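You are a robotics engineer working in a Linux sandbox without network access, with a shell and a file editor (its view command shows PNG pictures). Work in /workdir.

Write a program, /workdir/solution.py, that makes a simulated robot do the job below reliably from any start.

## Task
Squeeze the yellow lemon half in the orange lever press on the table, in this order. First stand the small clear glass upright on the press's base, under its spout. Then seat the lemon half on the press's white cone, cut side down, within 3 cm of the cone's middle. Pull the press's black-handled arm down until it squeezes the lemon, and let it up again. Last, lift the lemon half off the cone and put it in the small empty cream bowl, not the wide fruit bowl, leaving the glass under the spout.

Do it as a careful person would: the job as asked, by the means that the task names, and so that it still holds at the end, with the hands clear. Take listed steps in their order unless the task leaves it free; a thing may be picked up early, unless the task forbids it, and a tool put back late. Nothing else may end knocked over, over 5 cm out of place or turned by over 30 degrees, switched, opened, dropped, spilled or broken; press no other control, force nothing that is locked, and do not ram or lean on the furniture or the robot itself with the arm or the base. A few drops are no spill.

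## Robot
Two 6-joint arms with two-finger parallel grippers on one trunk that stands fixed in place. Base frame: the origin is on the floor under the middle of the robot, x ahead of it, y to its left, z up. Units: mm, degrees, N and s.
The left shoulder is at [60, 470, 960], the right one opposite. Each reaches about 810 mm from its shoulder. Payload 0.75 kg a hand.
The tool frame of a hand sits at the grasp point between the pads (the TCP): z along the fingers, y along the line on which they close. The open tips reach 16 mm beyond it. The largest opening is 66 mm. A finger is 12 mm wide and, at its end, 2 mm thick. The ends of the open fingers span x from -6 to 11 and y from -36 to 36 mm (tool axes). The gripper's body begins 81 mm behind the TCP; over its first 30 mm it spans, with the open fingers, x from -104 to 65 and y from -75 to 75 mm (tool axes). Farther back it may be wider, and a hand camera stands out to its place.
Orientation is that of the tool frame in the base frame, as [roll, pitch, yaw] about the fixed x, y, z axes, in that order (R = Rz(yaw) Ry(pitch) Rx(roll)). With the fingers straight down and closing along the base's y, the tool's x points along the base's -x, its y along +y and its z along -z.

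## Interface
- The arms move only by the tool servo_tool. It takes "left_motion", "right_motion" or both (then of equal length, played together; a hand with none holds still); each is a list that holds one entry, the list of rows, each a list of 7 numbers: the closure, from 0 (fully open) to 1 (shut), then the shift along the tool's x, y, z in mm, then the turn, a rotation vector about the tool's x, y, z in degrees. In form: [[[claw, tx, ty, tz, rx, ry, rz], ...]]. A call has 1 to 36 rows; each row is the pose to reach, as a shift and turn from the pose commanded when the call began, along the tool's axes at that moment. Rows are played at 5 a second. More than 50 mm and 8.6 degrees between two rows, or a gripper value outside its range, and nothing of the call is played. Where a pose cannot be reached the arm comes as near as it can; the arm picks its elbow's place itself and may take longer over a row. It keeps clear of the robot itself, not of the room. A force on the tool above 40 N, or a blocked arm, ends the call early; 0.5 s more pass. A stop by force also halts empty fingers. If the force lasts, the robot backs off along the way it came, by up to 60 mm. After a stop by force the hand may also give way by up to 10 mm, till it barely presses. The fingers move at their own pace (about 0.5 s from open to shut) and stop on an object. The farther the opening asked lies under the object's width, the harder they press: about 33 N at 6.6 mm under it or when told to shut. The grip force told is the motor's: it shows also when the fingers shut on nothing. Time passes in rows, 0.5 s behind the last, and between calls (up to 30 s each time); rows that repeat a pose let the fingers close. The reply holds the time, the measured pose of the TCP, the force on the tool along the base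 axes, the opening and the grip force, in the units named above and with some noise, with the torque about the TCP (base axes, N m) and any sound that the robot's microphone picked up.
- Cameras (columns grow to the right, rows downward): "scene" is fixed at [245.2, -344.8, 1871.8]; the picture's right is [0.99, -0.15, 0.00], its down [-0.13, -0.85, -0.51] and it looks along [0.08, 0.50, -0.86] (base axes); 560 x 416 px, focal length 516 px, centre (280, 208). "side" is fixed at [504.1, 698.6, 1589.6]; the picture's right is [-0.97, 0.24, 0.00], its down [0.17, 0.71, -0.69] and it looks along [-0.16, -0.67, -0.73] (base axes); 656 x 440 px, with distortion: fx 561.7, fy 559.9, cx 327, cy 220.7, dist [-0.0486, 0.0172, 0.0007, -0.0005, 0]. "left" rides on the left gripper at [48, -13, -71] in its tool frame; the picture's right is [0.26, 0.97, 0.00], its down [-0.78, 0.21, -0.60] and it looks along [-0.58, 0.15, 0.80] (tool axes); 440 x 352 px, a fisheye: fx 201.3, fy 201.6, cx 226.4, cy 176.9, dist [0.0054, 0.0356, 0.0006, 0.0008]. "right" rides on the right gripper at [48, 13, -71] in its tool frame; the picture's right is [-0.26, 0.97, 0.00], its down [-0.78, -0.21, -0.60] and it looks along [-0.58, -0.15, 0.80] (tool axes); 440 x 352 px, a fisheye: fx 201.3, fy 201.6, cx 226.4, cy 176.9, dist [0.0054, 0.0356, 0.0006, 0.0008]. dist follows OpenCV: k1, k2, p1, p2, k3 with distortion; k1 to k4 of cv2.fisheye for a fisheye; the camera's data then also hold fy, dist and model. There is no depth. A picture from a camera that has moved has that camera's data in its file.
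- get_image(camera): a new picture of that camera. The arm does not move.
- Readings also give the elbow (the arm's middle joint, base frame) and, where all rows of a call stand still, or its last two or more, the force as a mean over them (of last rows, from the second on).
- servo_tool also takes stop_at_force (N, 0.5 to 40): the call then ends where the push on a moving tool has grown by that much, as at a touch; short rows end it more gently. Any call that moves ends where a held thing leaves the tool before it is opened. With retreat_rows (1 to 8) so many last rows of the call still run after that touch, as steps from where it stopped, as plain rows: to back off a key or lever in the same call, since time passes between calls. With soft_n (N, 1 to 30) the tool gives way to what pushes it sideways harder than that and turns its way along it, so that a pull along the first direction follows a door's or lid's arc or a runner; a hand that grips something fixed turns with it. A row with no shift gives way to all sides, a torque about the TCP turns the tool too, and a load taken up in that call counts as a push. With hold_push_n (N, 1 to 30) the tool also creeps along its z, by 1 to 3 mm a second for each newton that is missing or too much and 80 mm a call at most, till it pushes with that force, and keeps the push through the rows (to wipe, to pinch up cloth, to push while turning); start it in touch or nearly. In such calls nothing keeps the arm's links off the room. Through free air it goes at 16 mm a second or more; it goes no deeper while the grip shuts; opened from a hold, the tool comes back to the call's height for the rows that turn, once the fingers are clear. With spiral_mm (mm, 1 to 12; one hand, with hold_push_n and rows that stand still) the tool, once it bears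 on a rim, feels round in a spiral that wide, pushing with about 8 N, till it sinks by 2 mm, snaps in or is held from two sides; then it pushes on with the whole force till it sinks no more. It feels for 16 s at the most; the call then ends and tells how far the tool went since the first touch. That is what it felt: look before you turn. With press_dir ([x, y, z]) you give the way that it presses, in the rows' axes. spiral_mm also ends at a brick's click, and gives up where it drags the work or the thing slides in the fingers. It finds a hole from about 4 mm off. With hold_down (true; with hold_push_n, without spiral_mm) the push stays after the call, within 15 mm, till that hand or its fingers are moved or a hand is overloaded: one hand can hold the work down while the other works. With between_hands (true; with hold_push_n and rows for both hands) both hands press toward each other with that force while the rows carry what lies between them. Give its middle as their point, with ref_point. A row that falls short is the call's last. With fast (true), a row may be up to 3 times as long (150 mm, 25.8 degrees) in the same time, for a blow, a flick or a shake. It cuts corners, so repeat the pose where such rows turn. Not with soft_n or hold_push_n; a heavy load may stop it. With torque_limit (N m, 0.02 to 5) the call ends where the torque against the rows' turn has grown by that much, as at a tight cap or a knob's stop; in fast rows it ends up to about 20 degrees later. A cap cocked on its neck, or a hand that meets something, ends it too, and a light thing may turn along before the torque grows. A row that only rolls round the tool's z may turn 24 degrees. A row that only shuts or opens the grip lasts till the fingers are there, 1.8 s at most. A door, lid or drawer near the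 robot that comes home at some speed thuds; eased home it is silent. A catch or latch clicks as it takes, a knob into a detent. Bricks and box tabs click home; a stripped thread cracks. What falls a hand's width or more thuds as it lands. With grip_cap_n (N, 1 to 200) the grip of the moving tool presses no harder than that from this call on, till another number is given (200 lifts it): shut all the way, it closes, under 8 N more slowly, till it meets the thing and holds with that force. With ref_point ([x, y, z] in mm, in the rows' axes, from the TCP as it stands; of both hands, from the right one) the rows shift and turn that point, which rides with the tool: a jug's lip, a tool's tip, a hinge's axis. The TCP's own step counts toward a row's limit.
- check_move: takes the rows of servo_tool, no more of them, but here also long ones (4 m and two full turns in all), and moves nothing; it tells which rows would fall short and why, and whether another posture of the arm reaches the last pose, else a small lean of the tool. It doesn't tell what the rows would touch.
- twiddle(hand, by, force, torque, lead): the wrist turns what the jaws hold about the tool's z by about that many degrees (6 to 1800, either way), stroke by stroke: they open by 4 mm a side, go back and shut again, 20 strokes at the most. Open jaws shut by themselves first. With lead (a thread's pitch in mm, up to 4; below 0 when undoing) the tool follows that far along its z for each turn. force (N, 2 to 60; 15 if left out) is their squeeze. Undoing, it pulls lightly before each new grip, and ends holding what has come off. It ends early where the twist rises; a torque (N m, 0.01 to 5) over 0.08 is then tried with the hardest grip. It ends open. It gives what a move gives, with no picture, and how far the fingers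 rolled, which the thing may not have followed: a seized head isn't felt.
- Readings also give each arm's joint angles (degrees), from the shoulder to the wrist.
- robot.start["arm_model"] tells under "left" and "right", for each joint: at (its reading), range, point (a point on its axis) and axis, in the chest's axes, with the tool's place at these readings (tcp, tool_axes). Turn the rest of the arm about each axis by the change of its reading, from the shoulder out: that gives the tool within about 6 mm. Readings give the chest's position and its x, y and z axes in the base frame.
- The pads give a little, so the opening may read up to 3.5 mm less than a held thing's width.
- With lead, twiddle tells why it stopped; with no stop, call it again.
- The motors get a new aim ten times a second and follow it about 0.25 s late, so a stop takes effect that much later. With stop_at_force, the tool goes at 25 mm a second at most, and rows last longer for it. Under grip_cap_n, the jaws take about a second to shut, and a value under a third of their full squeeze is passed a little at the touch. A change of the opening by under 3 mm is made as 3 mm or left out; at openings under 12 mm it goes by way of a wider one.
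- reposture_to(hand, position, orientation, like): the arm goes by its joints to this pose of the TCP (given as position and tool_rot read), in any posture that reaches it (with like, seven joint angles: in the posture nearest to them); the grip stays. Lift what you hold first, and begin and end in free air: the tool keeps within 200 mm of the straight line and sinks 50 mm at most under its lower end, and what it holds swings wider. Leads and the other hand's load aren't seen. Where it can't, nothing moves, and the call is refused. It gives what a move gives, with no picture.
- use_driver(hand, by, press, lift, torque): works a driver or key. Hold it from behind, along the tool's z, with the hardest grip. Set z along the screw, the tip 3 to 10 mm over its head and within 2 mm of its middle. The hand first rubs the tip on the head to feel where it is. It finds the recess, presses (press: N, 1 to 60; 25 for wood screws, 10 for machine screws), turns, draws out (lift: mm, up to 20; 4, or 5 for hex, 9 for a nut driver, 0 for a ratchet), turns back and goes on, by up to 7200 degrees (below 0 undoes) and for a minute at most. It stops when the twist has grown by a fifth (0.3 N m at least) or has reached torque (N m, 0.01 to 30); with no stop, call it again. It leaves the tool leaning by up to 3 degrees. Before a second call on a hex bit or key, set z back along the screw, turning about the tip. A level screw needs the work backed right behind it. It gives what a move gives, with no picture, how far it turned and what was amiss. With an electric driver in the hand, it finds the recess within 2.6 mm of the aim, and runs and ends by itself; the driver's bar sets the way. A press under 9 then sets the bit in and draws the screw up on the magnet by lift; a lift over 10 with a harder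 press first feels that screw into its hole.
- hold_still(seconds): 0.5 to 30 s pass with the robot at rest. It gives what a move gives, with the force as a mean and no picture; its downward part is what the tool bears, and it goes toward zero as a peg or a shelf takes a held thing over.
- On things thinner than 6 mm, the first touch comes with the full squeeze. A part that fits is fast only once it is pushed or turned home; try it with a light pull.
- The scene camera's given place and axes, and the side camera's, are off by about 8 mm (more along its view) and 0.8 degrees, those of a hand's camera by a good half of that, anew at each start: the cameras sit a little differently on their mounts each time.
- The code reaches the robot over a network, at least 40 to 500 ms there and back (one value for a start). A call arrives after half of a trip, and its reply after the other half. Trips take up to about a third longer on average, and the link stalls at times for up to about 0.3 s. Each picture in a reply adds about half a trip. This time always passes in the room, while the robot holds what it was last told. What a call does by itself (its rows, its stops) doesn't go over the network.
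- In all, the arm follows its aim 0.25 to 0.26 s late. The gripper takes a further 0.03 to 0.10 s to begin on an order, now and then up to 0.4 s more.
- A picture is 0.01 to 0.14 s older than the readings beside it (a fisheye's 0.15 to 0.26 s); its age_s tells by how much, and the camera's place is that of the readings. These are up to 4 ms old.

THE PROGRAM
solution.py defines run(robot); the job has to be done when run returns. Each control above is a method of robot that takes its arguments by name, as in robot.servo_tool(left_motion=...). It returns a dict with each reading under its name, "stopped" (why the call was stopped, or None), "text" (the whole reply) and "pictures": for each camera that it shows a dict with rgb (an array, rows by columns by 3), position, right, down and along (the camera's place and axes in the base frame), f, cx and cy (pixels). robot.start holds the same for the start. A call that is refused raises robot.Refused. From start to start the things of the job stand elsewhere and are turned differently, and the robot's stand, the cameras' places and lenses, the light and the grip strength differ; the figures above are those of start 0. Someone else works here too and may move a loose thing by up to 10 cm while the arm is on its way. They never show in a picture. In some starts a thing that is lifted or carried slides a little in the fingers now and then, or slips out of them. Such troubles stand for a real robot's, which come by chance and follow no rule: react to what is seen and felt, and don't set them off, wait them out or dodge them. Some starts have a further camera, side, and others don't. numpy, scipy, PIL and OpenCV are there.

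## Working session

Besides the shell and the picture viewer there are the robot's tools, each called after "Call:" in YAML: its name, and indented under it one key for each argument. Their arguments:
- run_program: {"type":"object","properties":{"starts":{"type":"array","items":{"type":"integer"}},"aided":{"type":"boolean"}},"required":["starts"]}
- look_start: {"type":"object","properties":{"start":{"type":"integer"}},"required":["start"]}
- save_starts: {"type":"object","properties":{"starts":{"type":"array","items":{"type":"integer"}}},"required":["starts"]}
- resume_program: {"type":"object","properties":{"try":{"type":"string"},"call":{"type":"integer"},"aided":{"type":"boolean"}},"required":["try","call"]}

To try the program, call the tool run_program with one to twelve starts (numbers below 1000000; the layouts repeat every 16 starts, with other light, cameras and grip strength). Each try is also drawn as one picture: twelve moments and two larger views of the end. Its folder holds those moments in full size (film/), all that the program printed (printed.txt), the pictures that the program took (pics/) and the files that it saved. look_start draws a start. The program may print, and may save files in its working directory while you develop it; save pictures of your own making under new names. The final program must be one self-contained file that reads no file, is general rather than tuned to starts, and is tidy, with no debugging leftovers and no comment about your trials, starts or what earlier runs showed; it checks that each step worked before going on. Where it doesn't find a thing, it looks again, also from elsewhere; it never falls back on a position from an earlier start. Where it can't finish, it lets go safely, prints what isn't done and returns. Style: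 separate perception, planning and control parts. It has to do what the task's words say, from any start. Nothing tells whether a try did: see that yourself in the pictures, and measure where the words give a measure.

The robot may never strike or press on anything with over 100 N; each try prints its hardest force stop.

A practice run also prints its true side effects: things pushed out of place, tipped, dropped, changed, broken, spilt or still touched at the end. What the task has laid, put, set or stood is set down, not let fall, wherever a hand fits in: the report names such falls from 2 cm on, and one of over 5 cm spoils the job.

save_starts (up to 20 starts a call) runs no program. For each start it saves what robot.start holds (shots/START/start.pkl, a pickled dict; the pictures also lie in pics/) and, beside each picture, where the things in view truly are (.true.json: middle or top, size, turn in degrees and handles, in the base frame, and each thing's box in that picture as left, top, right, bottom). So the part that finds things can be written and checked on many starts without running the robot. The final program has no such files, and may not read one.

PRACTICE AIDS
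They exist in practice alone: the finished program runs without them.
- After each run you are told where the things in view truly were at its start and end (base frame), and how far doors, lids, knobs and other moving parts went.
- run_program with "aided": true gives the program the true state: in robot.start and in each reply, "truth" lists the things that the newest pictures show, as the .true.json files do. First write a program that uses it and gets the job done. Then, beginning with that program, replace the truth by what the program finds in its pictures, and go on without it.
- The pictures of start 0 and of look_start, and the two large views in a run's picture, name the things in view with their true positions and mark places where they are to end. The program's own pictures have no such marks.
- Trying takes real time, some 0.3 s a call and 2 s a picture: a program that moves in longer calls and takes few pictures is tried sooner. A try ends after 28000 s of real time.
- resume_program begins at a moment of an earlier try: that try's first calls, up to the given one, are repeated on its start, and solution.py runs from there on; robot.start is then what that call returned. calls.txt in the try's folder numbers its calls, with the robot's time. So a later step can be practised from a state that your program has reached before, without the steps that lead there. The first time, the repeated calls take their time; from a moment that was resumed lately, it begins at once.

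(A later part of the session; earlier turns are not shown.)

```bash
cd /workdir; cat src/b_perc.py src/c_survey.py
```

```text
# ======================================================================================
# Perception: cameras, outlines and fitting
# ======================================================================================

ORANGE, WHITE, YELLOW, GREY, DARK = range(5)


class Camera:
    """A picture together with the lens and the pose that it was taken with."""

    def __init__(self, picture):
        self.rgb = np.asarray(picture["rgb"]).astype(np.float32)
        left, _, right = np.linalg.svd(np.array([picture[k] for k in ("right", "down", "along")], float).T)
        self.pose = Pose(np.array(picture["position"], float), left @ right)
        self.focal = np.array([picture["f"], picture.get("fy", picture["f"])], float)
        self.centre = np.array([picture["cx"], picture["cy"]], float)
        self.fisheye = picture.get("model") == "fisheye"
        self.dist = np.r_[np.asarray(picture.get("dist", []), float), np.zeros(5)]
        red, green, blue = np.moveaxis(self.rgb, 2, 0)
        self.channels = np.stack([red - green, 0.5 * blue, 0.7 * (2 * green - red - blue),
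                                  300 * (1 - (red - blue) / (red + blue + 20)), -self.rgb.max(2)])
        self.lit = cv2.blur(self.rgb.max(2), (3, 3)) > 24

    def at(self, pose):
        moved = copy.copy(self)
        moved.pose = pose
        return moved

    def project(self, points):
        x, y, z = np.moveaxis(self.pose.inward(points), -1, 0)
        k = self.dist
        if self.fisheye:
            radius = np.hypot(x, y) + 1e-9
            angle = np.minimum(np.arctan2(radius, z), 1.6)
            scale = angle * np.polyval([k[3], k[2], k[1], k[0], 1.0], angle ** 2) / radius
            x, y = x * scale, y * scale
        else:
            x, y = np.clip(x / np.maximum(z, 1.0), -1.5, 1.5), np.clip(y / np.maximum(z, 1.0), -1.5, 1.5)
            square = x * x + y * y
            scale = np.polyval([k[4], k[1], k[0], 1.0], square)
            x, y = (x * scale + 2 * k[2] * x * y + k[3] * (square + 2 * x * x),
                    y * scale + 2 * k[3] * x * y + k[2] * (square + 2 * y * y))
        return np.stack([x, y], -1) * self.focal + self.centre

    def frames(self, pixels, margin=4):
        """Which pixels lie in the picture, and in the image circle of a fisheye."""
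        height, width = self.lit.shape
        inside = np.all((pixels > margin) & (pixels < [width - 1 - margin, height - 1 - margin]), -1)
        if self.fisheye:
            inside &= np.linalg.norm((pixels - self.centre) / self.focal, axis=-1) < 1.08
        return inside

    def look_up(self, image, pixels):
        rows = np.clip(np.rint(pixels[..., 1]).astype(int), 0, image.shape[0] - 1)
        columns = np.clip(np.rint(pixels[..., 0]).astype(int), 0, image.shape[1] - 1)
        return image[rows, columns]


@dataclass
class Outline:
    """Samples of a thing's visible edges; each sample's channel is higher inside than outside."""
    points: np.ndarray
    tangents: np.ndarray
    outwards: np.ndarray
    channels: np.ndarray
    shown: np.ndarray

    @staticmethod
    def join(parts):
        return Outline(*(np.concatenate([getattr(part, name) for part in parts])
                         for name in ("points", "tangents", "outwards", "channels", "shown")))

    def placed(self, pose):
        return Outline(pose.outward(self.points), self.tangents @ pose.axes.T,
                       self.outwards @ pose.axes.T, self.channels, self.shown.copy())


def straight_edge(start, end, count, outward, channel, shown=True):
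    along = unit(np.subtract(end, start, dtype=float))
    return Outline(np.linspace(start, end, count), np.tile(along, (count, 1)),
                   np.tile(np.asarray(outward, float), (count, 1)), np.full(count, channel), np.full(count, shown))


def round_edge(radius, height, count, channel):
    radial = heading_ring(count)
    return Outline(radius * radial + height * UP, np.cross(UP, radial), radial,
                   np.full(count, channel), np.full(count, True))


def heading_ring(count):
    angles = np.arange(count) * 2 * np.pi / count
    return np.c_[np.cos(angles), np.sin(angles), np.zeros(count)]


def cone_flanks(low, high, eye, count, channel):
    """The two silhouette lines of an upright cone between the circles (radius, height)."""
    radius = low[0] + (high[0] - low[0]) * (eye[2] - low[1]) / (high[1] - low[1])
    ratio = radius / (np.hypot(eye[0], eye[1]) + 1e-6)
    spread = np.degrees(np.arccos(np.clip(ratio, -1, 1)))
    sides = [heading(azimuth_of(eye) + sign * spread) for sign in (-1, 1)]
    return [straight_edge(low[0] * side + low[1] * UP, high[0] * side + high[1] * UP, count, side, channel,
                          abs(ratio) < 0.9) for side in sides]


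def facing(outline, eye):
    """Positive where an edge's outward side is turned to the eye."""
    return np.sum(outline.outwards * unit(eye - outline.points), 1)


def press_outline(eye):
    """The press in its own frame, seen from eye."""
    top, side = PLATE_TOP - 1, PLATE_SIDE
    plate = Outline.join([
        straight_edge([PLATE_FRONT, 8 - side, top], [PLATE_FRONT, side - 8, top], 16, [-1, 0, 0], ORANGE),
        straight_edge([PLATE_FRONT + 8, -side, top], [PLATE_BACK - 8, -side, top], 22, [0, -1, 0], ORANGE),
        straight_edge([PLATE_FRONT + 8, side, top], [PLATE_BACK - 8, side, top], 22, [0, 1, 0], ORANGE)])
    plate.shown = np.sum(plate.outwards * (eye - plate.points), 1) < 0.35 * (eye[2] - top)

    body = Outline.join(cone_flanks((60.2, 30.0), (56.4, 120.0), eye, 10, ORANGE))
    behind = body.points + (body.points - eye) * ((body.points[:, 2] - top) / np.maximum(
        eye[2] - body.points[:, 2], 1.0))[:, None]
    body.shown &= (np.abs(behind[:, 1]) > side) | (behind[:, 0] > PLATE_BACK)

    distance = np.hypot(eye[0], eye[1])
    band = round_edge(63.3, 150.7, 40, ORANGE)
    band.shown = ((band.outwards @ eye > 0.5 * distance) & (np.abs(band.points[:, 1]) > 14)
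                  & (eye[2] - 151 < 1.2 * (distance - 66)))
    band.outwards[:] = UP

    disc = round_edge(DISC_RADIUS, DISC_TOP, 40, WHITE)
    slope = (eye[2] - DISC_TOP) / (distance + 1e-6)
    disc.shown = (slope > 0.2) & ((disc.outwards @ eye > -0.3 * distance) | (slope > 0.7))

    post = []
    for sign in (-1, 1):
        x = POST_BACK if sign * eye[1] > POST_SIDE else POST_FRONT
        outward = [1 if x == POST_BACK else -1 if -sign * eye[1] > POST_SIDE else 0, sign, 0]
        post.append(straight_edge([x, sign * POST_SIDE, 180], [x, sign * POST_SIDE, POST_TOP - 7], 8, outward, ORANGE))

    rest = Outline.join([plate, body, band] + post)
    rest.shown &= ~behind_press(rest.points, eye)
    return Outline.join([rest, disc])


def behind_press(points, eye):
    """Which points (in the press's frame) its round body hides from eye."""
    ray = points[:, None] + np.linspace(0.01, 0.9, 40)[None, :, None] * (eye - points)[:, None]
    radius = np.interp(ray[..., 2], [14, 15, 125, 151, FUNNEL_TOP, FUNNEL_TOP + 1], [0, 54, 54, 61, 71, 0])
    return np.any(np.hypot(ray[..., 0], ray[..., 1]) < radius, 1)


def glass_outline(eye):
    """The flanks, the far rim and the pale inner floor, which shows better than the foot."""
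    floor, rim = round_edge(GLASS_FLOOR_RADIUS, GLASS_FLOOR, 32, GREY), round_edge(GLASS_RIM, GLASS_HEIGHT, 28, GREY)
    rim.shown = facing(rim, eye) < 0.05
    flanks = cone_flanks((GLASS_FOOT - 1, 12.0), (GLASS_RIM - 1, GLASS_HEIGHT), eye, 14, GREY)
    return Outline.join(flanks + [floor, rim])


def lemon_outline(eye):
    """Half an ellipsoid standing on its cut face."""
    size = np.array([LEMON_RADIUS, LEMON_RADIUS, LEMON_HEIGHT])
    distance = np.linalg.norm(eye / size)
    toward = eye / size / distance
    across = unit(np.cross(toward, UP) + 1e-9)
    angles = np.arange(36)[:, None] * 2 * np.pi / 36
    radial = across * np.cos(angles) + np.cross(across, toward) * np.sin(angles)
    normals = toward / distance + np.sqrt(max(1 - distance ** -2, 0.0)) * radial
    dome = Outline(normals * size, np.cross(toward, radial), normals, np.full(36, YELLOW), normals[:, 2] > 0.05)
    cut = round_edge(LEMON_RADIUS, 0.5, 36, YELLOW)
    cut.shown = facing(cut, eye) > 0.08
    cut.outwards = cut.outwards * np.sign(eye[2]) - UP
    cut.shown &= eye[2] > 0
    return Outline.join([dome, cut])


def bowl_outline(eye):
    rim = round_edge(BOWL_RADIUS, BOWL_HEIGHT, 48, WHITE)
    rim.shown = facing(rim, eye) < 0.35
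    return rim


def finger_outline(opening):
    """The edges of both fingertips in the tool's frame."""
    edges = []
    for sign in (-1, 1):
        mirror, gap = np.array([1.0, sign, 1.0]), np.array([0.0, opening / 2, 0.0])
        for start, end, count, outward in (([5.0, 0, 16], [-2.0, 0, 16], 5, [0, 0, 1]),
                                           ([-4.0, 0, 13.6], [-6.2, 0, -8], 10, [-1, -1, 0]),
                                           ([7.5, 2.3, 12.9], [11.5, 19.5, -15], 12, [1, 1, 1])):
            edges.append(straight_edge((start + gap) * mirror, (end + gap) * mirror, count, outward * mirror, DARK))
    return Outline.join(edges)


def behind_fingers(points, eye, opening):
    """Which points (in the tool's frame) the fingers hide from eye."""
    length = np.linalg.norm(points - eye, axis=1)[:, None]
    steps = np.minimum(np.arange(20.0, 125.0, 3.0), length)
    x, y, z = np.moveaxis(eye + steps[..., None] * unit(points - eye)[:, None], -1, 0)
    back, out = TIP_REACH + 1.5 - z, np.abs(y) - opening / 2
    return np.any((back > 0) & (out > -1.5) & (out < np.minimum(3 + 0.62 * back, 40))
                  & (x > -6 - 0.15 * back) & (x < 9 + 0.2 * back), 1)


def behind_ball(points, eye, centre, radius):
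    rays = unit(points - eye)
    along = np.clip(rays @ (centre - eye), 0, np.linalg.norm(points - eye, axis=1))
    return np.linalg.norm(eye + along[:, None] * rays - centre, axis=1) < radius


@dataclass
class Fit:
    values: np.ndarray          # the fitted unknowns
    spread: np.ndarray          # their standard deviations
    shown: np.ndarray           # per sample: should be visible
    matched: np.ndarray         # per sample: lies on an edge of the picture
    score: float

    def agrees(self, least, share, part=slice(None)):
        count = self.matched[part].sum()
        return count >= least and count >= share * self.shown[part].sum()


class EdgeFitter:
    """Finds the unknowns that lay a model's outline on the edges of a picture.

    scene(values) gives the camera and the outline; the unknowns are expected near zero, within spread.
    hidden(camera, outline) marks samples that other things cover.
    """

    def __init__(self, scene, spread, hidden=None):
        self.scene, self.prior, self.hidden = scene, np.asarray(spread, float), hidden

    def _linearise(self, values):
        camera, outline = self.scene(values)
        pixels = camera.project(outline.points)
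        along = camera.project(outline.points + outline.tangents) - pixels
        normals = unit(np.c_[-along[:, 1], along[:, 0]] + 1e-9)
        normals *= np.sign(np.sum(normals * (camera.project(outline.points + outline.outwards) - pixels), 1))[:, None]
        shown = outline.shown & camera.frames(pixels)
        if self.hidden is not None:
            shown &= ~self.hidden(camera, outline)
        slopes = []
        for step in 0.05 * np.eye(len(values)):
            moved_camera, moved_outline = self.scene(values + step)
            slopes.append((moved_camera.project(moved_outline.points) - pixels) / 0.05)
        return camera, outline.channels, pixels, normals, shown, np.stack(slopes, -1)

    def _guesses(self, count, tries):
        """The most promising, distinct starting values out of many drawn from the prior."""
        camera, channels, pixels, normals, shown, slopes = self._linearise(np.zeros(len(self.prior)))
        if shown.sum() < 6:
            return []
        channels, pixels, normals, slopes = channels[shown], pixels[shown], normals[shown], slopes[shown]
        down, right = np.gradient(gaussian_filter(camera.channels, (0, 2.2, 2.2)), axis=(1, 2))
        draws = np.random.default_rng(0).normal(size=(tries, len(self.prior))) * np.linspace(0, 1.5, tries)[:, None] ** 0.5
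        moves = np.einsum("nij,kj->kni", slopes, draws * self.prior)
        rows = np.clip(np.rint(pixels[:, 1] + moves[..., 1]).astype(int), 0, down.shape[1] - 1)
        columns = np.clip(np.rint(pixels[:, 0] + moves[..., 0]).astype(int), 0, down.shape[2] - 1)
        drop = -(right[channels, rows, columns] * normals[:, 0] + down[channels, rows, columns] * normals[:, 1])
        drop[(channels == GREY) & ~camera.lit[rows, columns]] = 0
        merit = np.clip(drop, -2, 6).sum(1) - np.sum(draws ** 2, 1)
        guesses = []
        while len(guesses) < count and np.isfinite(merit.max()):
            best = merit.argmax()
            guesses.append(draws[best] * self.prior)
            merit[np.abs(np.sum((moves - moves[best]) * normals, 2)).mean(1) < 2.5] = -np.inf
        return guesses

    @staticmethod
    def _edges(camera, channels, pixels, normals, reach):
        """How far along its normal each sample finds an edge, and whether it finds one."""
        offsets = np.arange(-reach - 2, reach + 2.1, 0.5)
        line = pixels[:, None] + offsets[None, :, None] * normals[:, None]
        sideways = np.c_[-normals[:, 1], normals[:, 0]][:, None]
        layers = np.repeat(channels[:, None], len(offsets), 1)
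        profile = np.mean([map_coordinates(camera.channels, [layers, spot[..., 1], spot[..., 0]], order=1, mode="nearest")
                           for spot in (line - 1.3 * sideways, line, line + 1.3 * sideways)], 0)
        drop = -2 * gaussian_filter1d(profile, 1.6, axis=1, order=1)
        peaks = (drop[:, 4:-4] >= drop[:, 3:-5]) & (drop[:, 4:-4] >= drop[:, 5:-3])
        nearness = np.exp(-0.5 * (offsets[4:-4] / reach) ** 2)
        best = np.argmax(peaks * np.sqrt(np.maximum(drop[:, 4:-4], 0)) * nearness, 1) + 4
        before, peak, after = (drop[np.arange(len(best)), best + k] for k in (-1, 0, 1))
        offset = offsets[best] + 0.5 * np.clip(0.5 * (before - after) / (before - 2 * peak + after - 1e-6), -1, 1)
        found = (peak > 4) & (peak >= before) & (peak >= after)
        inner = camera.look_up(camera.lit, pixels + (offset - 2)[:, None] * normals)
        return offset, found & (inner | (channels == DARK))

    def _refine(self, values):
        for reach in (7.0, 4.5, 3.0, 2.0, 2.0):
            camera, channels, pixels, normals, shown, slopes = self._linearise(values)
            offset, found = self._edges(camera, channels, pixels, normals, reach)
            design = np.einsum("ni,nij->nj", normals, slopes)
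            noise = np.where(channels == GREY, 2.0, 1.0)
            step = np.zeros(len(values))
            for _ in range(5):
                miss = (offset - design @ step) / noise
                weight = (shown & found) / (1 + (miss / (0.3 * reach)) ** 2) / noise ** 2
                information = design.T @ (weight[:, None] * design) + np.diag(self.prior ** -2)
                step = np.linalg.solve(information, design.T @ (weight * offset) - values / self.prior ** 2)
            values = values + step
        matched = shown & found & (np.abs(offset - design @ step) < 0.5 + 0.6 * noise)
        score = matched.sum() - 0.5 * (shown & ~matched).sum() - 0.5 * np.sum((values / self.prior) ** 2)
        return Fit(values, np.sqrt(np.diag(np.linalg.inv(information))), shown, matched, score)

    def solve(self, guesses=3, tries=2500):
        starts = [np.zeros(len(self.prior))] + self._guesses(guesses, tries)
        return max((self._refine(values) for values in starts), key=lambda fit: fit.score)


def outline_at(shape, pose, camera):
    """The outline of a shape that stands at pose, as the camera sees it."""
    return shape(pose.inward(camera.pose.position)).placed(pose)


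# ======================================================================================
# Perception: finding the things in a whole picture
# ======================================================================================

class Survey:
    """Searches one picture for the things, on level grids laid over the robot's reach."""

    CELL = 3.0
    XS, YS = np.arange(150.0, 900.0, CELL), np.arange(-650.0, 850.0, CELL)

    def __init__(self, camera, hidden=None):
        self.camera, self.hidden = camera, hidden
        self.grid = np.stack(np.meshgrid(self.XS, self.YS, indexing="ij"), -1)
        colour, seen = self._level(0.0)
        red, green, blue = np.moveaxis(colour, 2, 0)
        saturation = (red - blue) / (red + blue + 20)
        warm = seen & (red > 45) & (saturation > 0.33) & (red - green > 0.35 * (red - blue)) & (green > blue)
        count, labels, stats, _ = cv2.connectedComponentsWithStats(self._opened(warm, 9).astype(np.uint8))
        self.table = np.zeros(seen.shape, bool)
        self.wood = np.array([140.0, 85.0, 40.0])
        if count > 1:
            areas = stats[1:, cv2.CC_STAT_AREA]
            top = np.isin(labels, 1 + np.flatnonzero(areas > 0.2 * areas.max()))
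            hull = cv2.convexHull(np.argwhere(top)[:, ::-1].astype(np.int32))
            self.table = cv2.fillConvexPoly(np.zeros(seen.shape, np.uint8), hull, 1).astype(bool)
            self.wood = np.median(colour[top], 0)

    def _level(self, height):
        """The picture as it falls on the level plane at height above the table."""
        points = np.concatenate([self.grid, np.full(self.grid.shape[:2] + (1,), TABLE_Z + height)], -1)
        pixels = self.camera.project(points).astype(np.float32)
        seen = self.camera.frames(pixels, 1) & (self.camera.pose.inward(points)[..., 2] > 0)
        colour = cv2.remap(self.camera.rgb, pixels[..., 0], pixels[..., 1], cv2.INTER_LINEAR)
        return cv2.GaussianBlur(colour, (0, 0), 0.7), seen

    def _kernel(self, outer, inner=0.0):
        reach = int(outer / self.CELL)
        radius = np.hypot(*np.mgrid[-reach:reach + 1, -reach:reach + 1]) * self.CELL
        return ((radius <= outer) & (radius >= inner)).astype(np.uint8)

    def _opened(self, mask, radius):
        return cv2.morphologyEx(mask.astype(np.uint8), cv2.MORPH_OPEN, self._kernel(radius)).astype(bool)

    def _share(self, mask, outer, inner=0.0):
        kernel = self._kernel(outer, inner).astype(np.float32)
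        return cv2.filter2D(mask.astype(np.float32), -1, kernel / kernel.sum(), borderType=cv2.BORDER_CONSTANT)

    def _peaks(self, merit, least, count=3):
        """Places on or right beside the table where merit peaks, the best first."""
        merit = np.where(self._share(self.table, 30) > 0.15, cv2.GaussianBlur(merit, (0, 0), 1.0), -1.0)
        places = []
        while len(places) < count and merit.max() > least:
            place = self.grid[np.unravel_index(merit.argmax(), merit.shape)]
            places.append(np.r_[place, TABLE_Z])
            merit[np.linalg.norm(self.grid - place, axis=-1) < 45] = -1.0
        return places

    def _pale(self, height):
        colour, seen = self._level(height)
        red, green, blue = np.moveaxis(colour, 2, 0)
        return seen & (green > 0.8 * red) & (blue > 0.45 * red) & (green < 1.12 * red) & (green > 0.9 * self.wood[1])

    def _orange(self, height):
        colour, seen = self._level(height)
        return seen & (colour[..., 0] - colour[..., 1] > 1.45 * (self.wood[0] - self.wood[1]))

    def _fitted(self, shape, pose, spread):
        """The pose of an upright thing, slid and turned until its outline fits the picture."""
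        def moved(values):
            return pose.nudged(np.r_[values[:2], 0, 0, 0, values[2]])
        fit = EdgeFitter(lambda values: (self.camera, outline_at(shape, moved(values), self.camera)),
                         spread, self.hidden).solve(guesses=1, tries=400)
        return moved(fit.values), fit

    def press(self):
        """The white cone in its dark funnel, with the orange plate on one side."""
        pale = self._pale(DISC_TOP)
        bright = self._level(DISC_TOP)[0][..., 2]
        merit = self._share(pale, 36) * np.clip(1 - self._share(bright, 58, 46) / (self._share(bright, 36) + 1), 0, 1)
        plate = self._share(self._orange(PLATE_TOP), 45)
        best = None
        for place in self._peaks(merit, 0.15):
            spots = np.rint((place[:2] + STAND[0] * heading_ring(90)[:, :2] - self.grid[0, 0]) / self.CELL).astype(int)
            cover = plate[tuple(np.clip(spots, 0, np.array(plate.shape) - 1).T)]
            yaw = 4.0 * gaussian_filter1d(cover, 2, mode="wrap").argmax()
            for lean in (-12, 0, 12):
                pose, fit = self._fitted(press_outline, Pose(place, turn((yaw + lean) * UP)), [5, 5, 8])
                if fit.agrees(35, 0.4) and (best is None or fit.score > best[0]):
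                    best = fit.score, pose

    def lemon(self, height=0.0):
        """A round, evenly yellow patch of the lemon's size; height is that of what it lies on."""
        colour, seen = self._level(height + LEMON_HEIGHT / 3)
        red, green, blue = np.moveaxis(colour, 2, 0)
        yellow = seen & (green > 0.76 * red) & (green < 1.12 * red) & (blue < 0.5 * green) & (green > 45)
        places = self._peaks(self._share(yellow, 27) - self._share(yellow, 54, 42), 0.5, 1)
        return places[0] + height * UP if places else None

    def bowl(self):
        """A pale disc of the small bowl's size; the fruit bowl is pale beyond that size too."""
        pale = self._pale(BOWL_HEIGHT)
        merit = self._share(pale, 56, 34) - self._share(pale, 82, 68)
        for place in self._peaks(merit, 0.45):
            pose, fit = self._fitted(bowl_outline, Pose(place), [6, 6, 0.01])
            if fit.agrees(18, 0.55):
                return pose.position
        return None

    def glasses(self):
        """Places where the wood's colour is veiled in grey over a glass's height, the likeliest first."""
        wood = (self.wood[0] - self.wood[2]) / (self.wood[0] + self.wood[2] + 20)
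        inside, around = [], []
        for height, radius in ((5, 22), (45, 26), (85, 30)):
            colour, seen = self._level(height)
            red, green, blue = np.moveaxis(colour, 2, 0)
            saturation = (red - blue) / (red + blue + 20) / wood
            brightness = green / self.wood[1]
            veiled = (seen & (saturation > 0.2) & (red - green > 0.4 * (red - blue)) & (red - green < 0.8 * (red - blue))
                      & (brightness > 0.35) & (brightness < 1.45))
            veil = veiled * np.clip((0.9 - saturation) / 0.15, 0, 1)
            inside.append(self._share(veil, radius))
            around.append(self._share(veil, 70, 52))
        merit = np.mean(inside, 0) - np.mean(around, 0)
        return self._peaks(merit * (self._share(self.table, 40) > 0.8), 0.25)

    def clutter(self):
        """Level places of whatever is not bare wood, as far as it may stand up from the table."""
        colour, seen = self._level(20.0)
        red, green, blue = np.moveaxis(colour, 2, 0)
        other = seen & self.table & ((red - green < 0.38 * (red - blue)) | (blue > 0.8 * red)) & (colour.max(2) > 50)
        other = self._opened(cv2.morphologyEx(other.astype(np.uint8), cv2.MORPH_CLOSE, self._kernel(6)), 9)
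        return self.grid[::3, ::3][other[::3, ::3]]
```

```bash
cd /workdir; cat src/d_track.py src/e_plan.py
```

```text
# ======================================================================================
# Perception: what a hand's camera tells
# ======================================================================================

class HandEye:
    """How a hand's camera sits on it, and how far the hand truly lies from its readings."""

    def __init__(self, read, picture):
        self.given_mount = read.inverse().then(Camera(picture).pose)
        self.mount_shifts = []
        self.bias = np.zeros(6)
        self.fixed_at = None

    @property
    def mount(self):
        return self.given_mount.shifted(np.median(self.mount_shifts or [np.zeros(3)], 0))

    def true_pose(self, read):
        return read.nudged(self.bias)

    def read_pose(self, true):
        return true.nudged(-self.bias)

    def doubt(self, read):
        """How far the bias may have changed since the press was last seen."""
        if self.fixed_at is None:
            return np.repeat([14.0, 2.5], 3)
        way = (np.linalg.norm(read.position - self.fixed_at.position) / 250
               + np.linalg.norm(turn_vector(read.axes @ self.fixed_at.axes.T)) / 50)
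        return np.repeat(np.array([1.5, 0.4]) + min(way, 1.0) * np.array([5.0, 1.5]), 3)


class HandView:
    """One picture of a hand's camera.  Making it updates the hand's mount and bias."""

    def __init__(self, eye, picture, opening, press, held=None):
        self.eye, self.opening, self.press, self.held = eye, opening, press, held
        self.picture = Camera(picture)
        self.read = self.picture.pose.then(eye.given_mount.inverse())
        if held is None and opening > 40:
            self._fit_fingers()
        self.sees_press = self._fit_press()

    @property
    def tool(self):
        return self.eye.true_pose(self.read)

    @property
    def camera(self):
        return self.picture.at(self.tool.then(self.eye.mount))

    def _fit_fingers(self):
        fingers = finger_outline(self.opening)
        fit = EdgeFitter(lambda shift: (self.picture.at(self.eye.given_mount.shifted(shift)), fingers),
                         [5, 3, 5]).solve(tries=600)
        if fit.agrees(38, 0.7):
            self.eye.mount_shifts.append(fit.values)

    def behind_hand(self, camera, outline):
        mount = self.eye.mount
        points = mount.outward(camera.pose.inward(outline.points))
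        hidden = behind_fingers(points, mount.position, self.opening)
        if self.held is not None:
            hidden |= behind_ball(points, mount.position, *self.held)
        return hidden

    def behind_hand_or_press(self, camera, outline):
        return self.behind_hand(camera, outline) | behind_press(self.press.inward(outline.points),
                                                                self.press.inward(camera.pose.position))

    def _fit_press(self):
        mount = self.eye.mount

        def scene(change):
            camera = self.picture.at(self.read.nudged(self.eye.bias + change).then(mount))
            return camera, outline_at(press_outline, self.press, camera)
        fit = EdgeFitter(scene, self.eye.doubt(self.read), self.behind_hand).solve(guesses=4, tries=4000)
        if not fit.agrees(20 if self.eye.fixed_at else 40, 0.55):
            return False
        self.eye.bias = self.eye.bias + fit.values
        self.eye.fixed_at = self.read
        return True

    def locate(self, shape, place, spread, least=16):
        """Where an upright thing near place stands, as this hand has to reach for it; None if it is not there."""
        camera = self.camera
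        height_spread = 1.5 if self.sees_press else self.eye.doubt(self.read)[2]
        fit = EdgeFitter(lambda shift: (camera, outline_at(shape, Pose(place + shift), camera)),
                         [spread, spread, height_spread], self.behind_hand_or_press).solve()
        if not fit.agrees(least, 0.55):
            return None
        self.eye.bias[2] -= fit.values[2]
        return place + fit.values * [1, 1, 0]


# ======================================================================================
# Planning: the arm's kinematics and the room that it has
# ======================================================================================

class Kinematics:
    """Joint angles: waist, rise of the upper arm, bend of the elbow, and roll, pitch and twist of the wrist."""

    LOW = np.array([-150.0, 11.0, 20.0, -166.0, 12.0, -168.0])
    HIGH = np.array([150.0, 160.0, 150.0, 166.0, 120.0, 168.0])
    MARGIN_WEIGHTS = np.array([1.0, 2.0, 0.7, 0.7, 1.0, 0.7])
    TOOL_IN_HAND = np.array([[0.0, 0.0, 1.0], [0.0, 1.0, 0.0], [-1.0, 0.0, 0.0]])

    def __init__(self, model, chest):
        points = np.array(model["point"], float)
        self.shoulder = points[1] + chest
        self.upper = np.linalg.norm(points[3] - points[1])
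        self.fore = np.linalg.norm(points[5] - points[3])
        self.hand = np.linalg.norm(model["tcp"] - points[5])

    @staticmethod
    def _forearm_axes(joints):
        return turn([0, 0, joints[0]]) @ turn([0, joints[2] - joints[1], 0])

    def elbow(self, joints):
        rise = np.radians(joints[1])
        return self.shoulder + self.upper * (np.cos(rise) * heading(joints[0]) + np.sin(rise) * UP)

    def pose(self, joints):
        forearm = self._forearm_axes(joints)
        hand = forearm @ turn([joints[3], 0, 0]) @ turn([0, joints[4], 0]) @ turn([joints[5], 0, 0])
        return Pose(self.elbow(joints) + self.fore * forearm[:, 0] + self.hand * hand[:, 0], hand @ self.TOOL_IN_HAND)

    def joints(self, pose):
        """The posture with the elbow up and the wrist pitched forward; stretched out if pose is too far."""
        reach = pose.position - self.hand * pose.axes[:, 2] - self.shoulder
        cosine = (reach @ reach - self.upper ** 2 - self.fore ** 2) / (2 * self.upper * self.fore)
        bend = np.arccos(np.clip(cosine, -1, 1))
        rise = (np.arctan2(reach[2], np.hypot(reach[0], reach[1]))
                + np.arctan2(self.fore * np.sin(bend), self.upper + self.fore * np.cos(bend)))
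        arm = [azimuth_of(reach), np.degrees(rise), np.degrees(bend)]
        wrist = self._forearm_axes(arm).T @ pose.axes @ self.TOOL_IN_HAND.T
        return np.r_[arm, np.degrees([np.arctan2(wrist[1, 0], -wrist[2, 0]), np.arccos(np.clip(wrist[0, 0], -1, 1)),
                                      np.arctan2(wrist[0, 1], wrist[0, 2])])]

    def margin(self, path):
        """How far a path of postures stays from the limits; below zero it cannot be followed."""
        path = np.atleast_2d(path)
        if len(path) > 1 and np.abs(np.diff(path, axis=0)).max() > 90:
            return -1.0
        return np.min(np.minimum(path - self.LOW, self.HIGH - path) * self.MARGIN_WEIGHTS)


@dataclass
class Layout:
    """Where the things are believed to be; glass, lemon and bowl by the middle of their undersides."""
    press: Pose
    glass: np.ndarray = None
    lemon: np.ndarray = None
    bowl: np.ndarray = None
    clutter: np.ndarray = field(default_factory=lambda: np.zeros((0, 2)))

    @property
    def stand(self):
        return self.press.outward(STAND)

    @property
    def cone(self):
        return self.press.outward(CONE_TOP * UP)

    def lever(self, lean):
        """The lever's frame at a lean from the vertical: origin at the pivot, z along the lever, y along the hinge."""
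        return self.press.then(Pose(PIVOT, turn([0, -lean, 0])))


def box_distance(points, low, high):
    beyond = np.maximum(np.subtract(low, points), np.subtract(points, high))
    return np.linalg.norm(np.maximum(beyond, 0), axis=-1) + np.minimum(beyond.max(-1), 0)


def drum_distance(points, foot, radius, height):
    offset = points - foot
    return box_distance(np.stack([np.hypot(offset[..., 0], offset[..., 1]), offset[..., 2]], -1),
                        [-radius, 0], [radius, height])


def rod_distance(points, start, end, radius):
    along = end - start
    share = np.clip((points - start) @ along / (along @ along), 0, 1)
    return np.linalg.norm(points - start - share[..., None] * along, axis=-1) - radius


class Room:
    """Distances to the things of a layout, except those that a move is meant to touch."""

    PLATFORM = [-400.0, -900.0, 785.0], [185.0, 900.0, 835.0]
    CLUTTER_HEIGHT = 42.0

    def __init__(self, layout, ignore=()):
        self.layout, self.ignore = layout, ignore
        self.clutter = cKDTree(layout.clutter) if len(layout.clutter) else None

    def distances(self, points, platform_shift=0.0):
        layout = self.layout
        local, lever = layout.press.inward(points), layout.lever(LEVER_REST).inward(points)
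        parts = {
            "table": lambda: points[..., 2] - TABLE_Z,
            "platform": lambda: box_distance(points - platform_shift, *self.PLATFORM),
            "plate": lambda: box_distance(local, [PLATE_FRONT, -PLATE_SIDE, 0], [PLATE_BACK, PLATE_SIDE, PLATE_TOP]),
            "body": lambda: drum_distance(local, 0, 61, 150),
            "funnel": lambda: drum_distance(local, 150 * UP, FUNNEL_RADIUS, FUNNEL_TOP - 150),
            "cone": lambda: drum_distance(local, DISC_TOP * UP, 26, CONE_TOP - DISC_TOP),
            "spout": lambda: rod_distance(local, SPOUT_ROOT, SPOUT_TIP, 7.5),
            "post": lambda: rod_distance(local, PIVOT * [1, 0, 0], PIVOT, 18),
            "lever": lambda: np.minimum(rod_distance(lever, 0 * UP, LEVER_LENGTH * UP, 11),
                                        box_distance(lever, [-26, -24, 58], [0, 24, 108]))}
        if layout.glass is not None:
            parts["glass"] = lambda: drum_distance(points, layout.glass, GLASS_RIM, GLASS_HEIGHT)
        if layout.lemon is not None:
            parts["lemon"] = lambda: drum_distance(points, layout.lemon, LEMON_RADIUS, LEMON_HEIGHT)
        if layout.bowl is not None:
            parts["bowl"] = lambda: drum_distance(points, layout.bowl, BOWL_RADIUS, BOWL_HEIGHT)
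        return np.min([distance() for name, distance in parts.items() if name not in self.ignore], 0)

    def clutter_distance(self, points):
        above = points[..., 2] - TABLE_Z - self.CLUTTER_HEIGHT
        low = above < 20
        if self.clutter is None or not low.any():
            return np.inf
        return np.min(np.maximum(self.clutter.query(points[low][:, :2])[0] - 5, above[low]))


def box_points(low, high, step):
    """Points on the faces of a box."""
    axes = [np.linspace(a, b, int(np.ceil((b - a) / step)) + 1) for a, b in zip(low, high)]
    points = np.array(list(itertools.product(*axes)))
    return points[np.any((points == low) | (points == high), 1)]


GRIPPER_BODY = np.r_[box_points([-50, -75, -111], [30, 75, -81], 30), box_points([30, -35, -105], [65, 35, -70], 35),
                     box_points([-112, -25, -135], [-50, 25, -93], 22)]


def hand_points(opening):
    """Points on the wedge-shaped fingers and the gripper's body, in the tool's frame."""
    back, across, out, side = (grid.ravel() for grid in np.meshgrid(
        [0.0, 10, 20, 31, 42, 54, 66, 80], [0, 1], [0, 0.5, 1], [-1, 1]))
    x = np.where(across, 7 + 0.17 * back, -4 - 0.13 * back)
    y = side * (opening / 2 + out * np.minimum(2 + 0.62 * back, 40))
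    return np.r_[np.c_[x, y, TIP_REACH - back], GRIPPER_BODY]


def tool_axes(azimuth, tilt):
    """Fingers that lean by tilt from straight down toward azimuth, and close along a level line."""
    return turn([0, 0, azimuth]) @ turn([0, -tilt, 0]) @ np.diag([-1.0, 1.0, -1.0])


def straight_way(poses, step=22.0, swing=5.0):
    """Poses at short steps along the straight lines through the given ones."""
    way = [poses[0]]
    for start, end in zip(poses, poses[1:]):
        count = int(max(np.linalg.norm(end.position - start.position) / step,
                        np.linalg.norm(turn_vector(end.axes @ start.axes.T)) / swing)) + 1
        way += [start.toward(end, (k + 1) / count) for k in range(count)]
    return way


class Reach:
    """Judges and finds ways for one arm; all poses are true ones."""

    ENOUGH_CLEARANCE, ENOUGH_MARGIN = 22.0, 14.0

    def __init__(self, kinematics, eye):
        self.kinematics, self.eye = kinematics, eye

    def joints(self, pose):
        return self.kinematics.joints(self.eye.read_pose(pose))

    def pose(self, joints):
        return self.eye.true_pose(self.kinematics.pose(joints))

    def clearance(self, path, room, points):
        """The least distance of the arm from the room and from its clutter, along a path of postures."""
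        shift, spots, links = self.eye.bias[:3], [], []
        for joints in path:
            pose = self.pose(joints)
            wrist = pose.outward(-self.kinematics.hand * UP)
            spots.append(pose.outward(points))
            links.append(np.r_[np.linspace(pose.outward(-135 * UP), wrist, 3),
                               np.linspace(wrist, self.kinematics.elbow(joints) + shift, 8)])
        spots = np.array(spots)
        return (min(room.distances(spots, shift).min(), room.distances(np.array(links), shift).min() - 37),
                room.clutter_distance(spots))

    def merit(self, poses, room, points):
        """How well the arm can follow straight lines through poses, from 0 to 1; below 0 it cannot."""
        if self.kinematics.margin([self.joints(pose) for pose in poses[:1]]) < 0:
            return -1.0
        path = [self.joints(pose) for pose in straight_way(poses, 30.0, 12.0)]
        margin = min(self.kinematics.margin(path) / self.ENOUGH_MARGIN, 1.0)
        if margin < 0:
            return -1.0
        clearance, clutter = self.clearance(path, room, points)
        if clearance < 0:
            return -1.0
        return (min(clearance / self.ENOUGH_CLEARANCE, 1.0) ** 0.6 * margin ** 0.3
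                * np.interp(clutter, [-15, 12], [0.5, 1.0]))

    def joint_way(self, postures):
        """Postures at short steps along the lines in joint space through the given ones."""
        way = [postures[0]]
        for start, end in zip(postures, postures[1:]):
            count = int(np.max(np.abs(end - start) / [3.0, 3.0, 4.0, 8.0, 5.0, 8.0])) + 1
            way += list(np.linspace(start, end, count + 1)[1:])
        return way

    def _stopovers(self, pose):
        """Postures above pose and drawn back from it, where a way may turn."""
        inward = unit((self.kinematics.shoulder - pose.position) * [1, 1, 0])
        shifts = [rise * UP + back * way for rise, back, way in (
            (70, 0, inward), (0, 90, inward), (60, 70, -heading(0)), (150, 60, inward), (200, 170, inward))]
        postures = [self.joints(pose.shifted(shift)) for shift in shifts]
        return [joints for joints in postures if self.kinematics.margin(joints) > 0]

    def free_way(self, start, goal, room, points):
        """The shortest way of postures from start to goal that keeps clear of the room, or None."""
        end = self.joints(goal)
        cramped = min(self.clearance([joints], room, points)[0] for joints in (start, end))
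        wanted = min(0.8 * cramped, cramped - 2, 30.0)
        routes = [[start] + leave + arrive + [end]
                  for leave in [[]] + [[joints] for joints in self._stopovers(self.pose(start))]
                  for arrive in [[]] + [[joints] for joints in self._stopovers(goal)]]
        best = -np.inf, None
        for way in sorted(map(self.joint_way, routes), key=len):
            clearance, clutter = self.clearance(way, room, points)
            if clearance >= wanted and clutter > 0:
                return way
            best = max(best, (clearance, way), key=lambda entry: entry[0])
        return best[1] if best[0] > min(cramped - 4, 8.0) else None
```

```bash
cd /workdir; cat src/f_grasp.py src/g_arm.py
```

```text
# ======================================================================================
# Planning: how to take hold of each thing and where to let it go
# ======================================================================================

PINCH_OPENING = 30.0
AZIMUTHS = np.arange(-130.0, 131.0, 10.0)


def best_of(options, merit):
    """The option of the highest merit with that merit; None and -1 if no option is possible."""
    rated = max(((merit(option), k, option) for k, option in enumerate(options)), default=(-1.0, 0, None))
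    return (rated[2], rated[0]) if rated[0] > 0 else (None, -1.0)


def backed(pose, back, rise=0.0):
    """Pose drawn back level against the fingers' direction, and raised."""
    return pose.shifted(rise * UP - back * np.cross(pose.axes[:, 1], UP))


@dataclass
class Grasp:
    """The tool's pose relative to the middle of an upright thing's underside, for the azimuth 0."""
    tool: Pose
    tilt: float

    def at(self, place, azimuth):
        return Pose(place, turn(azimuth * UP)).then(self.tool)


def rim_grasp(tilt, side):
    """A pinch on the glass's wall, with the pads leaning as the wall does."""
    lean = np.degrees(np.arctan2(GLASS_RIM - GLASS_FOOT, GLASS_HEIGHT))
    position = np.array([-4 * np.sin(np.radians(tilt)), side * (GLASS_RIM - 2), GLASS_HEIGHT - 8])
    return Grasp(Pose(position, turn([-side * lean, 0, 0]) @ tool_axes(0, tilt)), tilt)


def dome_grasp(tilt, gap=2.0):
    """A grip across the lemon's widest part, with the fingertips gap above its cut face."""
    axes = tool_axes(0, tilt)
    lowest_corner = axes @ [7.0, 0.0, TIP_REACH]
    return Grasp(Pose(np.array([3.0, 0.0, gap]) - lowest_corner, axes), tilt)


def glass_points(grasp):
    ring = heading_ring(12)
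    return grasp.tool.inward(np.r_[GLASS_FOOT * ring, 31 * ring + 45 * UP, GLASS_RIM * ring + GLASS_HEIGHT * UP])


def glass_pick_way(grasp, place, azimuth):
    """From where the hand looks at the glass, by a place right above the rim, to the pinch."""
    pinch = grasp.at(place, azimuth)
    return [backed(pinch, 70, 80), backed(pinch, 12, 45), pinch]


def glass_carry_way(grasp, layout, start, azimuth, lift):
    """From start low over the table to the plate's front, and from there in under the spout."""
    entry = layout.stand - 45 * layout.press.axes[:, 0]
    lifted = start.shifted((TABLE_Z + lift + grasp.tool.position[2] - start.position[2]) * UP)
    return [lifted, grasp.at(entry + (lift - PLATE_TOP) * UP, azimuth),
            grasp.at(entry + 11 * UP, azimuth), grasp.at(layout.stand + 11 * UP, azimuth)]


def plan_glass(reach, layout):
    """The merit, grasp and azimuth for taking the glass so that it can be stood under the spout."""
    room, points = Room(layout, ("glass",)), hand_points(PINCH_OPENING)
    best = -1.0, None, None
    for tilt, side in itertools.product((30, 38, 22, 46), (-1, 1)):
        grasp = rim_grasp(tilt, side)
        picks = sorted(((reach.merit(glass_pick_way(grasp, layout.glass, azimuth), room, points), azimuth)
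                        for azimuth in AZIMUTHS), reverse=True)
        for pick_merit, azimuth in picks[:6]:
            if pick_merit > max(best[0], 0):
                merit = min(pick_merit, plan_glass_carry(reach, layout, grasp, grasp.at(layout.glass, azimuth))[0])
                best = max(best, (merit, grasp, azimuth), key=lambda plan: plan[0])
    return best


def plan_glass_carry(reach, layout, grasp, start):
    """The merit, the way and the last azimuth for carrying the glass from start to above its stand."""
    room = Room(layout, ("glass", "table", "plate"))
    points = np.r_[hand_points(4.0), glass_points(grasp)]
    first = azimuth_of(np.cross(start.axes[:, 1], UP))

    def merit(option):
        azimuth, lift = option
        standing = grasp.at(layout.stand, azimuth)
        leaving = reach.merit([standing, standing.then(Pose(-60 * UP))], room, hand_points(16.0))
        if leaving < 0:
            return leaving
        carrying = reach.merit(glass_carry_way(grasp, layout, start, azimuth, lift), room, points)
        return min(leaving, carrying) * (1 - abs(azimuth - first) / 900) * (1 - (lift - 27) / 150)
    option, rating = best_of(itertools.product(AZIMUTHS[np.abs(AZIMUTHS - first) < 75], (27.0, 52.0)), merit)
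    if option is None:
        return rating, None, None
    return rating, glass_carry_way(grasp, layout, start, *option), option[0]


def lemon_pick_way(grasp, place, azimuth):
    grip = grasp.at(place, azimuth)
    return [backed(grip, 55, 85), backed(grip, 22, 32), grip]


def lemon_seat_way(grasp, layout, azimuth):
    seated = grasp.at(layout.cone, azimuth)
    return [backed(seated, 75, 40), backed(seated, 8, 16), seated]


def plan_lemon_seat(reach, layout, grasp):
    room, points = Room(layout, ("lemon", "cone", "funnel")), hand_points(FULL_OPENING)
    return best_of(AZIMUTHS, lambda azimuth: reach.merit(lemon_seat_way(grasp, layout, azimuth), room, points))


def plan_lemon(reach, layout):
    """The merit, grasp and azimuth for taking the lemon so that it can be seated on the cone."""
    room, points = Room(layout, ("lemon", "table")), hand_points(FULL_OPENING)
    best = -1.0, None, None
    for tilt in (52, 48, 56, 44):
        grasp = dome_grasp(tilt)
        azimuth, merit = best_of(np.arange(-130.0, 131.0, 5.0), lambda azimuth: reach.merit(
            lemon_pick_way(grasp, layout.lemon, azimuth), room, points))
        merit = min(merit, plan_lemon_seat(reach, layout, grasp)[1])
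        best = max(best, (merit, grasp, azimuth), key=lambda plan: plan[0])
    return best


def handle_grip(swing, slant, flip):
    """The tool's pose on the handle in the lever's frame; it comes from the side, swung to the front and slanted up."""
    along = turn(swing * UP) @ turn([slant, 0, 0]) @ [0.0, -1.0, 0.0]
    closing = flip * unit(np.cross(UP, along))
    return Pose(HANDLE_AT * UP + 6 * along, np.c_[np.cross(closing, along), closing, along])


def plan_lever(reach, layout, last_lean=95.0):
    """The grip on the handle with which the arm can follow the whole stroke, and its merit."""
    points = hand_points(FULL_OPENING)

    def merit(grip):
        stroke = [layout.lever(lean).then(grip) for lean in np.linspace(LEVER_REST, last_lean, 7)]
        return reach.merit([stroke[0].then(Pose(-65 * UP))] + stroke, Room(layout, ("lever",)), points)
    return best_of([handle_grip(*option) for option in itertools.product(
        np.arange(0, 61, 10), np.arange(0, 51, 10), (-1, 1))], merit)


# ======================================================================================
# Control: one arm
# ======================================================================================

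class Trouble(Exception):
    """A step did not come off."""


class Arm:
    """Moves a soft arm through true poses.

    Friction makes each joint stop short of its aim, on the side that it came from, so the aim leads
    the joint by HALF_PLAY in its sense of motion; trim takes up what remains (sag, load).
    """

    HALF_PLAY = np.array([0.17, 0.68, 0.40, 0.15, 0.22, 0.15])

    def __init__(self, robot, side):
        self.robot, self.side = robot, side
        self.kinematics = Kinematics(robot.start["arm_model"][side], np.array(robot.start["chest position"], float))
        self._take(robot.start)
        self.eye = HandEye(self.read, robot.start["pictures"][side])
        self.reach = Reach(self.kinematics, self.eye)
        self.home, self.aim = self.read, self.read
        self.sense, self.trim, self.turning_points = np.zeros(6), np.zeros(6), self.joints
        self.closure = 0.0

    def _take(self, reply):
        axes = Rotation.from_euler("xyz", reply[self.side + "_tool_rot"], degrees=True).as_matrix()
        self.read = Pose(np.array(reply[self.side + "_position"], float), axes)
        self.joints = self.kinematics.joints(self.read)
        self.opening = float(reply[self.side + "_grip_width"])
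        self.force = np.array(reply[self.side + "_wrist_force"], float)

    @property
    def pose(self):
        return self.eye.true_pose(self.read)

    def _aim_for(self, joints):
        change = joints - self.turning_points
        moving = (change * self.sense > 0) | (np.abs(change) > 0.04)
        self.sense = np.where(moving, np.sign(change), self.sense)
        self.turning_points = np.where(moving, joints, self.turning_points)
        return self.kinematics.pose(joints + self.trim + self.sense * self.HALF_PLAY)

    def _play(self, aims, **options):
        """Sends the aims in as few calls as their limits allow; returns why a call stopped, or None."""
        aims = straight_way([self.aim] + aims, 45.0, 7.0)[1:]
        while aims:
            rows, back = [], self.aim.inverse()
            while aims and len(rows) < 36 and (not rows or np.linalg.norm(rows[-1][4:]) < 100):
                last = aims.pop(0)
                step = back.then(last)
                rows.append(np.r_[self.closure, step.position, turn_vector(step.axes)].tolist())
            reply = self.robot.servo_tool(**{self.side + "_motion": [rows]}, **options)
            self._take(reply)
            self.aim = last
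            if reply["stopped"]:
                self.aim, self.sense, self.trim = self.read, np.zeros(6), np.zeros(6)
                return reply["stopped"]
        return None

    def follow(self, path, touching=False, **options):
        """Goes through a path of postures.  With touching, falling short is not taken for sag."""
        if self.kinematics.margin(path[-1]) < -8:
            raise Trouble("a pose is out of reach")
        self.turning_points = self.joints
        aims = [self._aim_for(joints) for joints in path]
        stopped = self._play(aims + aims[-1:], **options)
        if stopped:
            raise Trouble(f"the {self.side} arm was stopped: {stopped}")
        if not touching:
            self.trim = np.clip(self.trim + path[-1] - self.joints, -2.5, 2.5)

    def move(self, *poses, step=20.0, **options):
        """Goes along straight lines."""
        self.follow([self.reach.joints(pose) for pose in straight_way([self.pose, *poses], step)[1:]], **options)

    def travel(self, goal, room, carried=np.zeros((0, 3))):
        """Goes to goal by some way that is free."""
        way = self.reach.free_way(self.joints, goal, room, np.r_[hand_points(self.opening), carried])
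        if way is None:
            raise Trouble("there is no free way")
        self.follow(way[1:])

    def settle(self, pose, tolerance=1.2, tries=4):
        """Creeps to a pose in free air until the readings agree with it."""
        for _ in range(tries):
            if np.linalg.norm(self.pose.position - pose.position) < tolerance:
                break
            self.move(pose, step=8.0)

    def open_to(self, opening, **options):
        self.closure = float(np.clip(1 - opening / FULL_OPENING, 0, 1))
        self._play([self.aim] * 3, **options)

    def grip(self, force):
        self.closure = 1.0
        self._play([self.aim] * 6, grip_cap_n=force)

    def look(self, press, held=None):
        picture = self.robot.get_image(camera=self.side)["pictures"][self.side]
        return HandView(self.eye, picture, self.opening, press, held)
```

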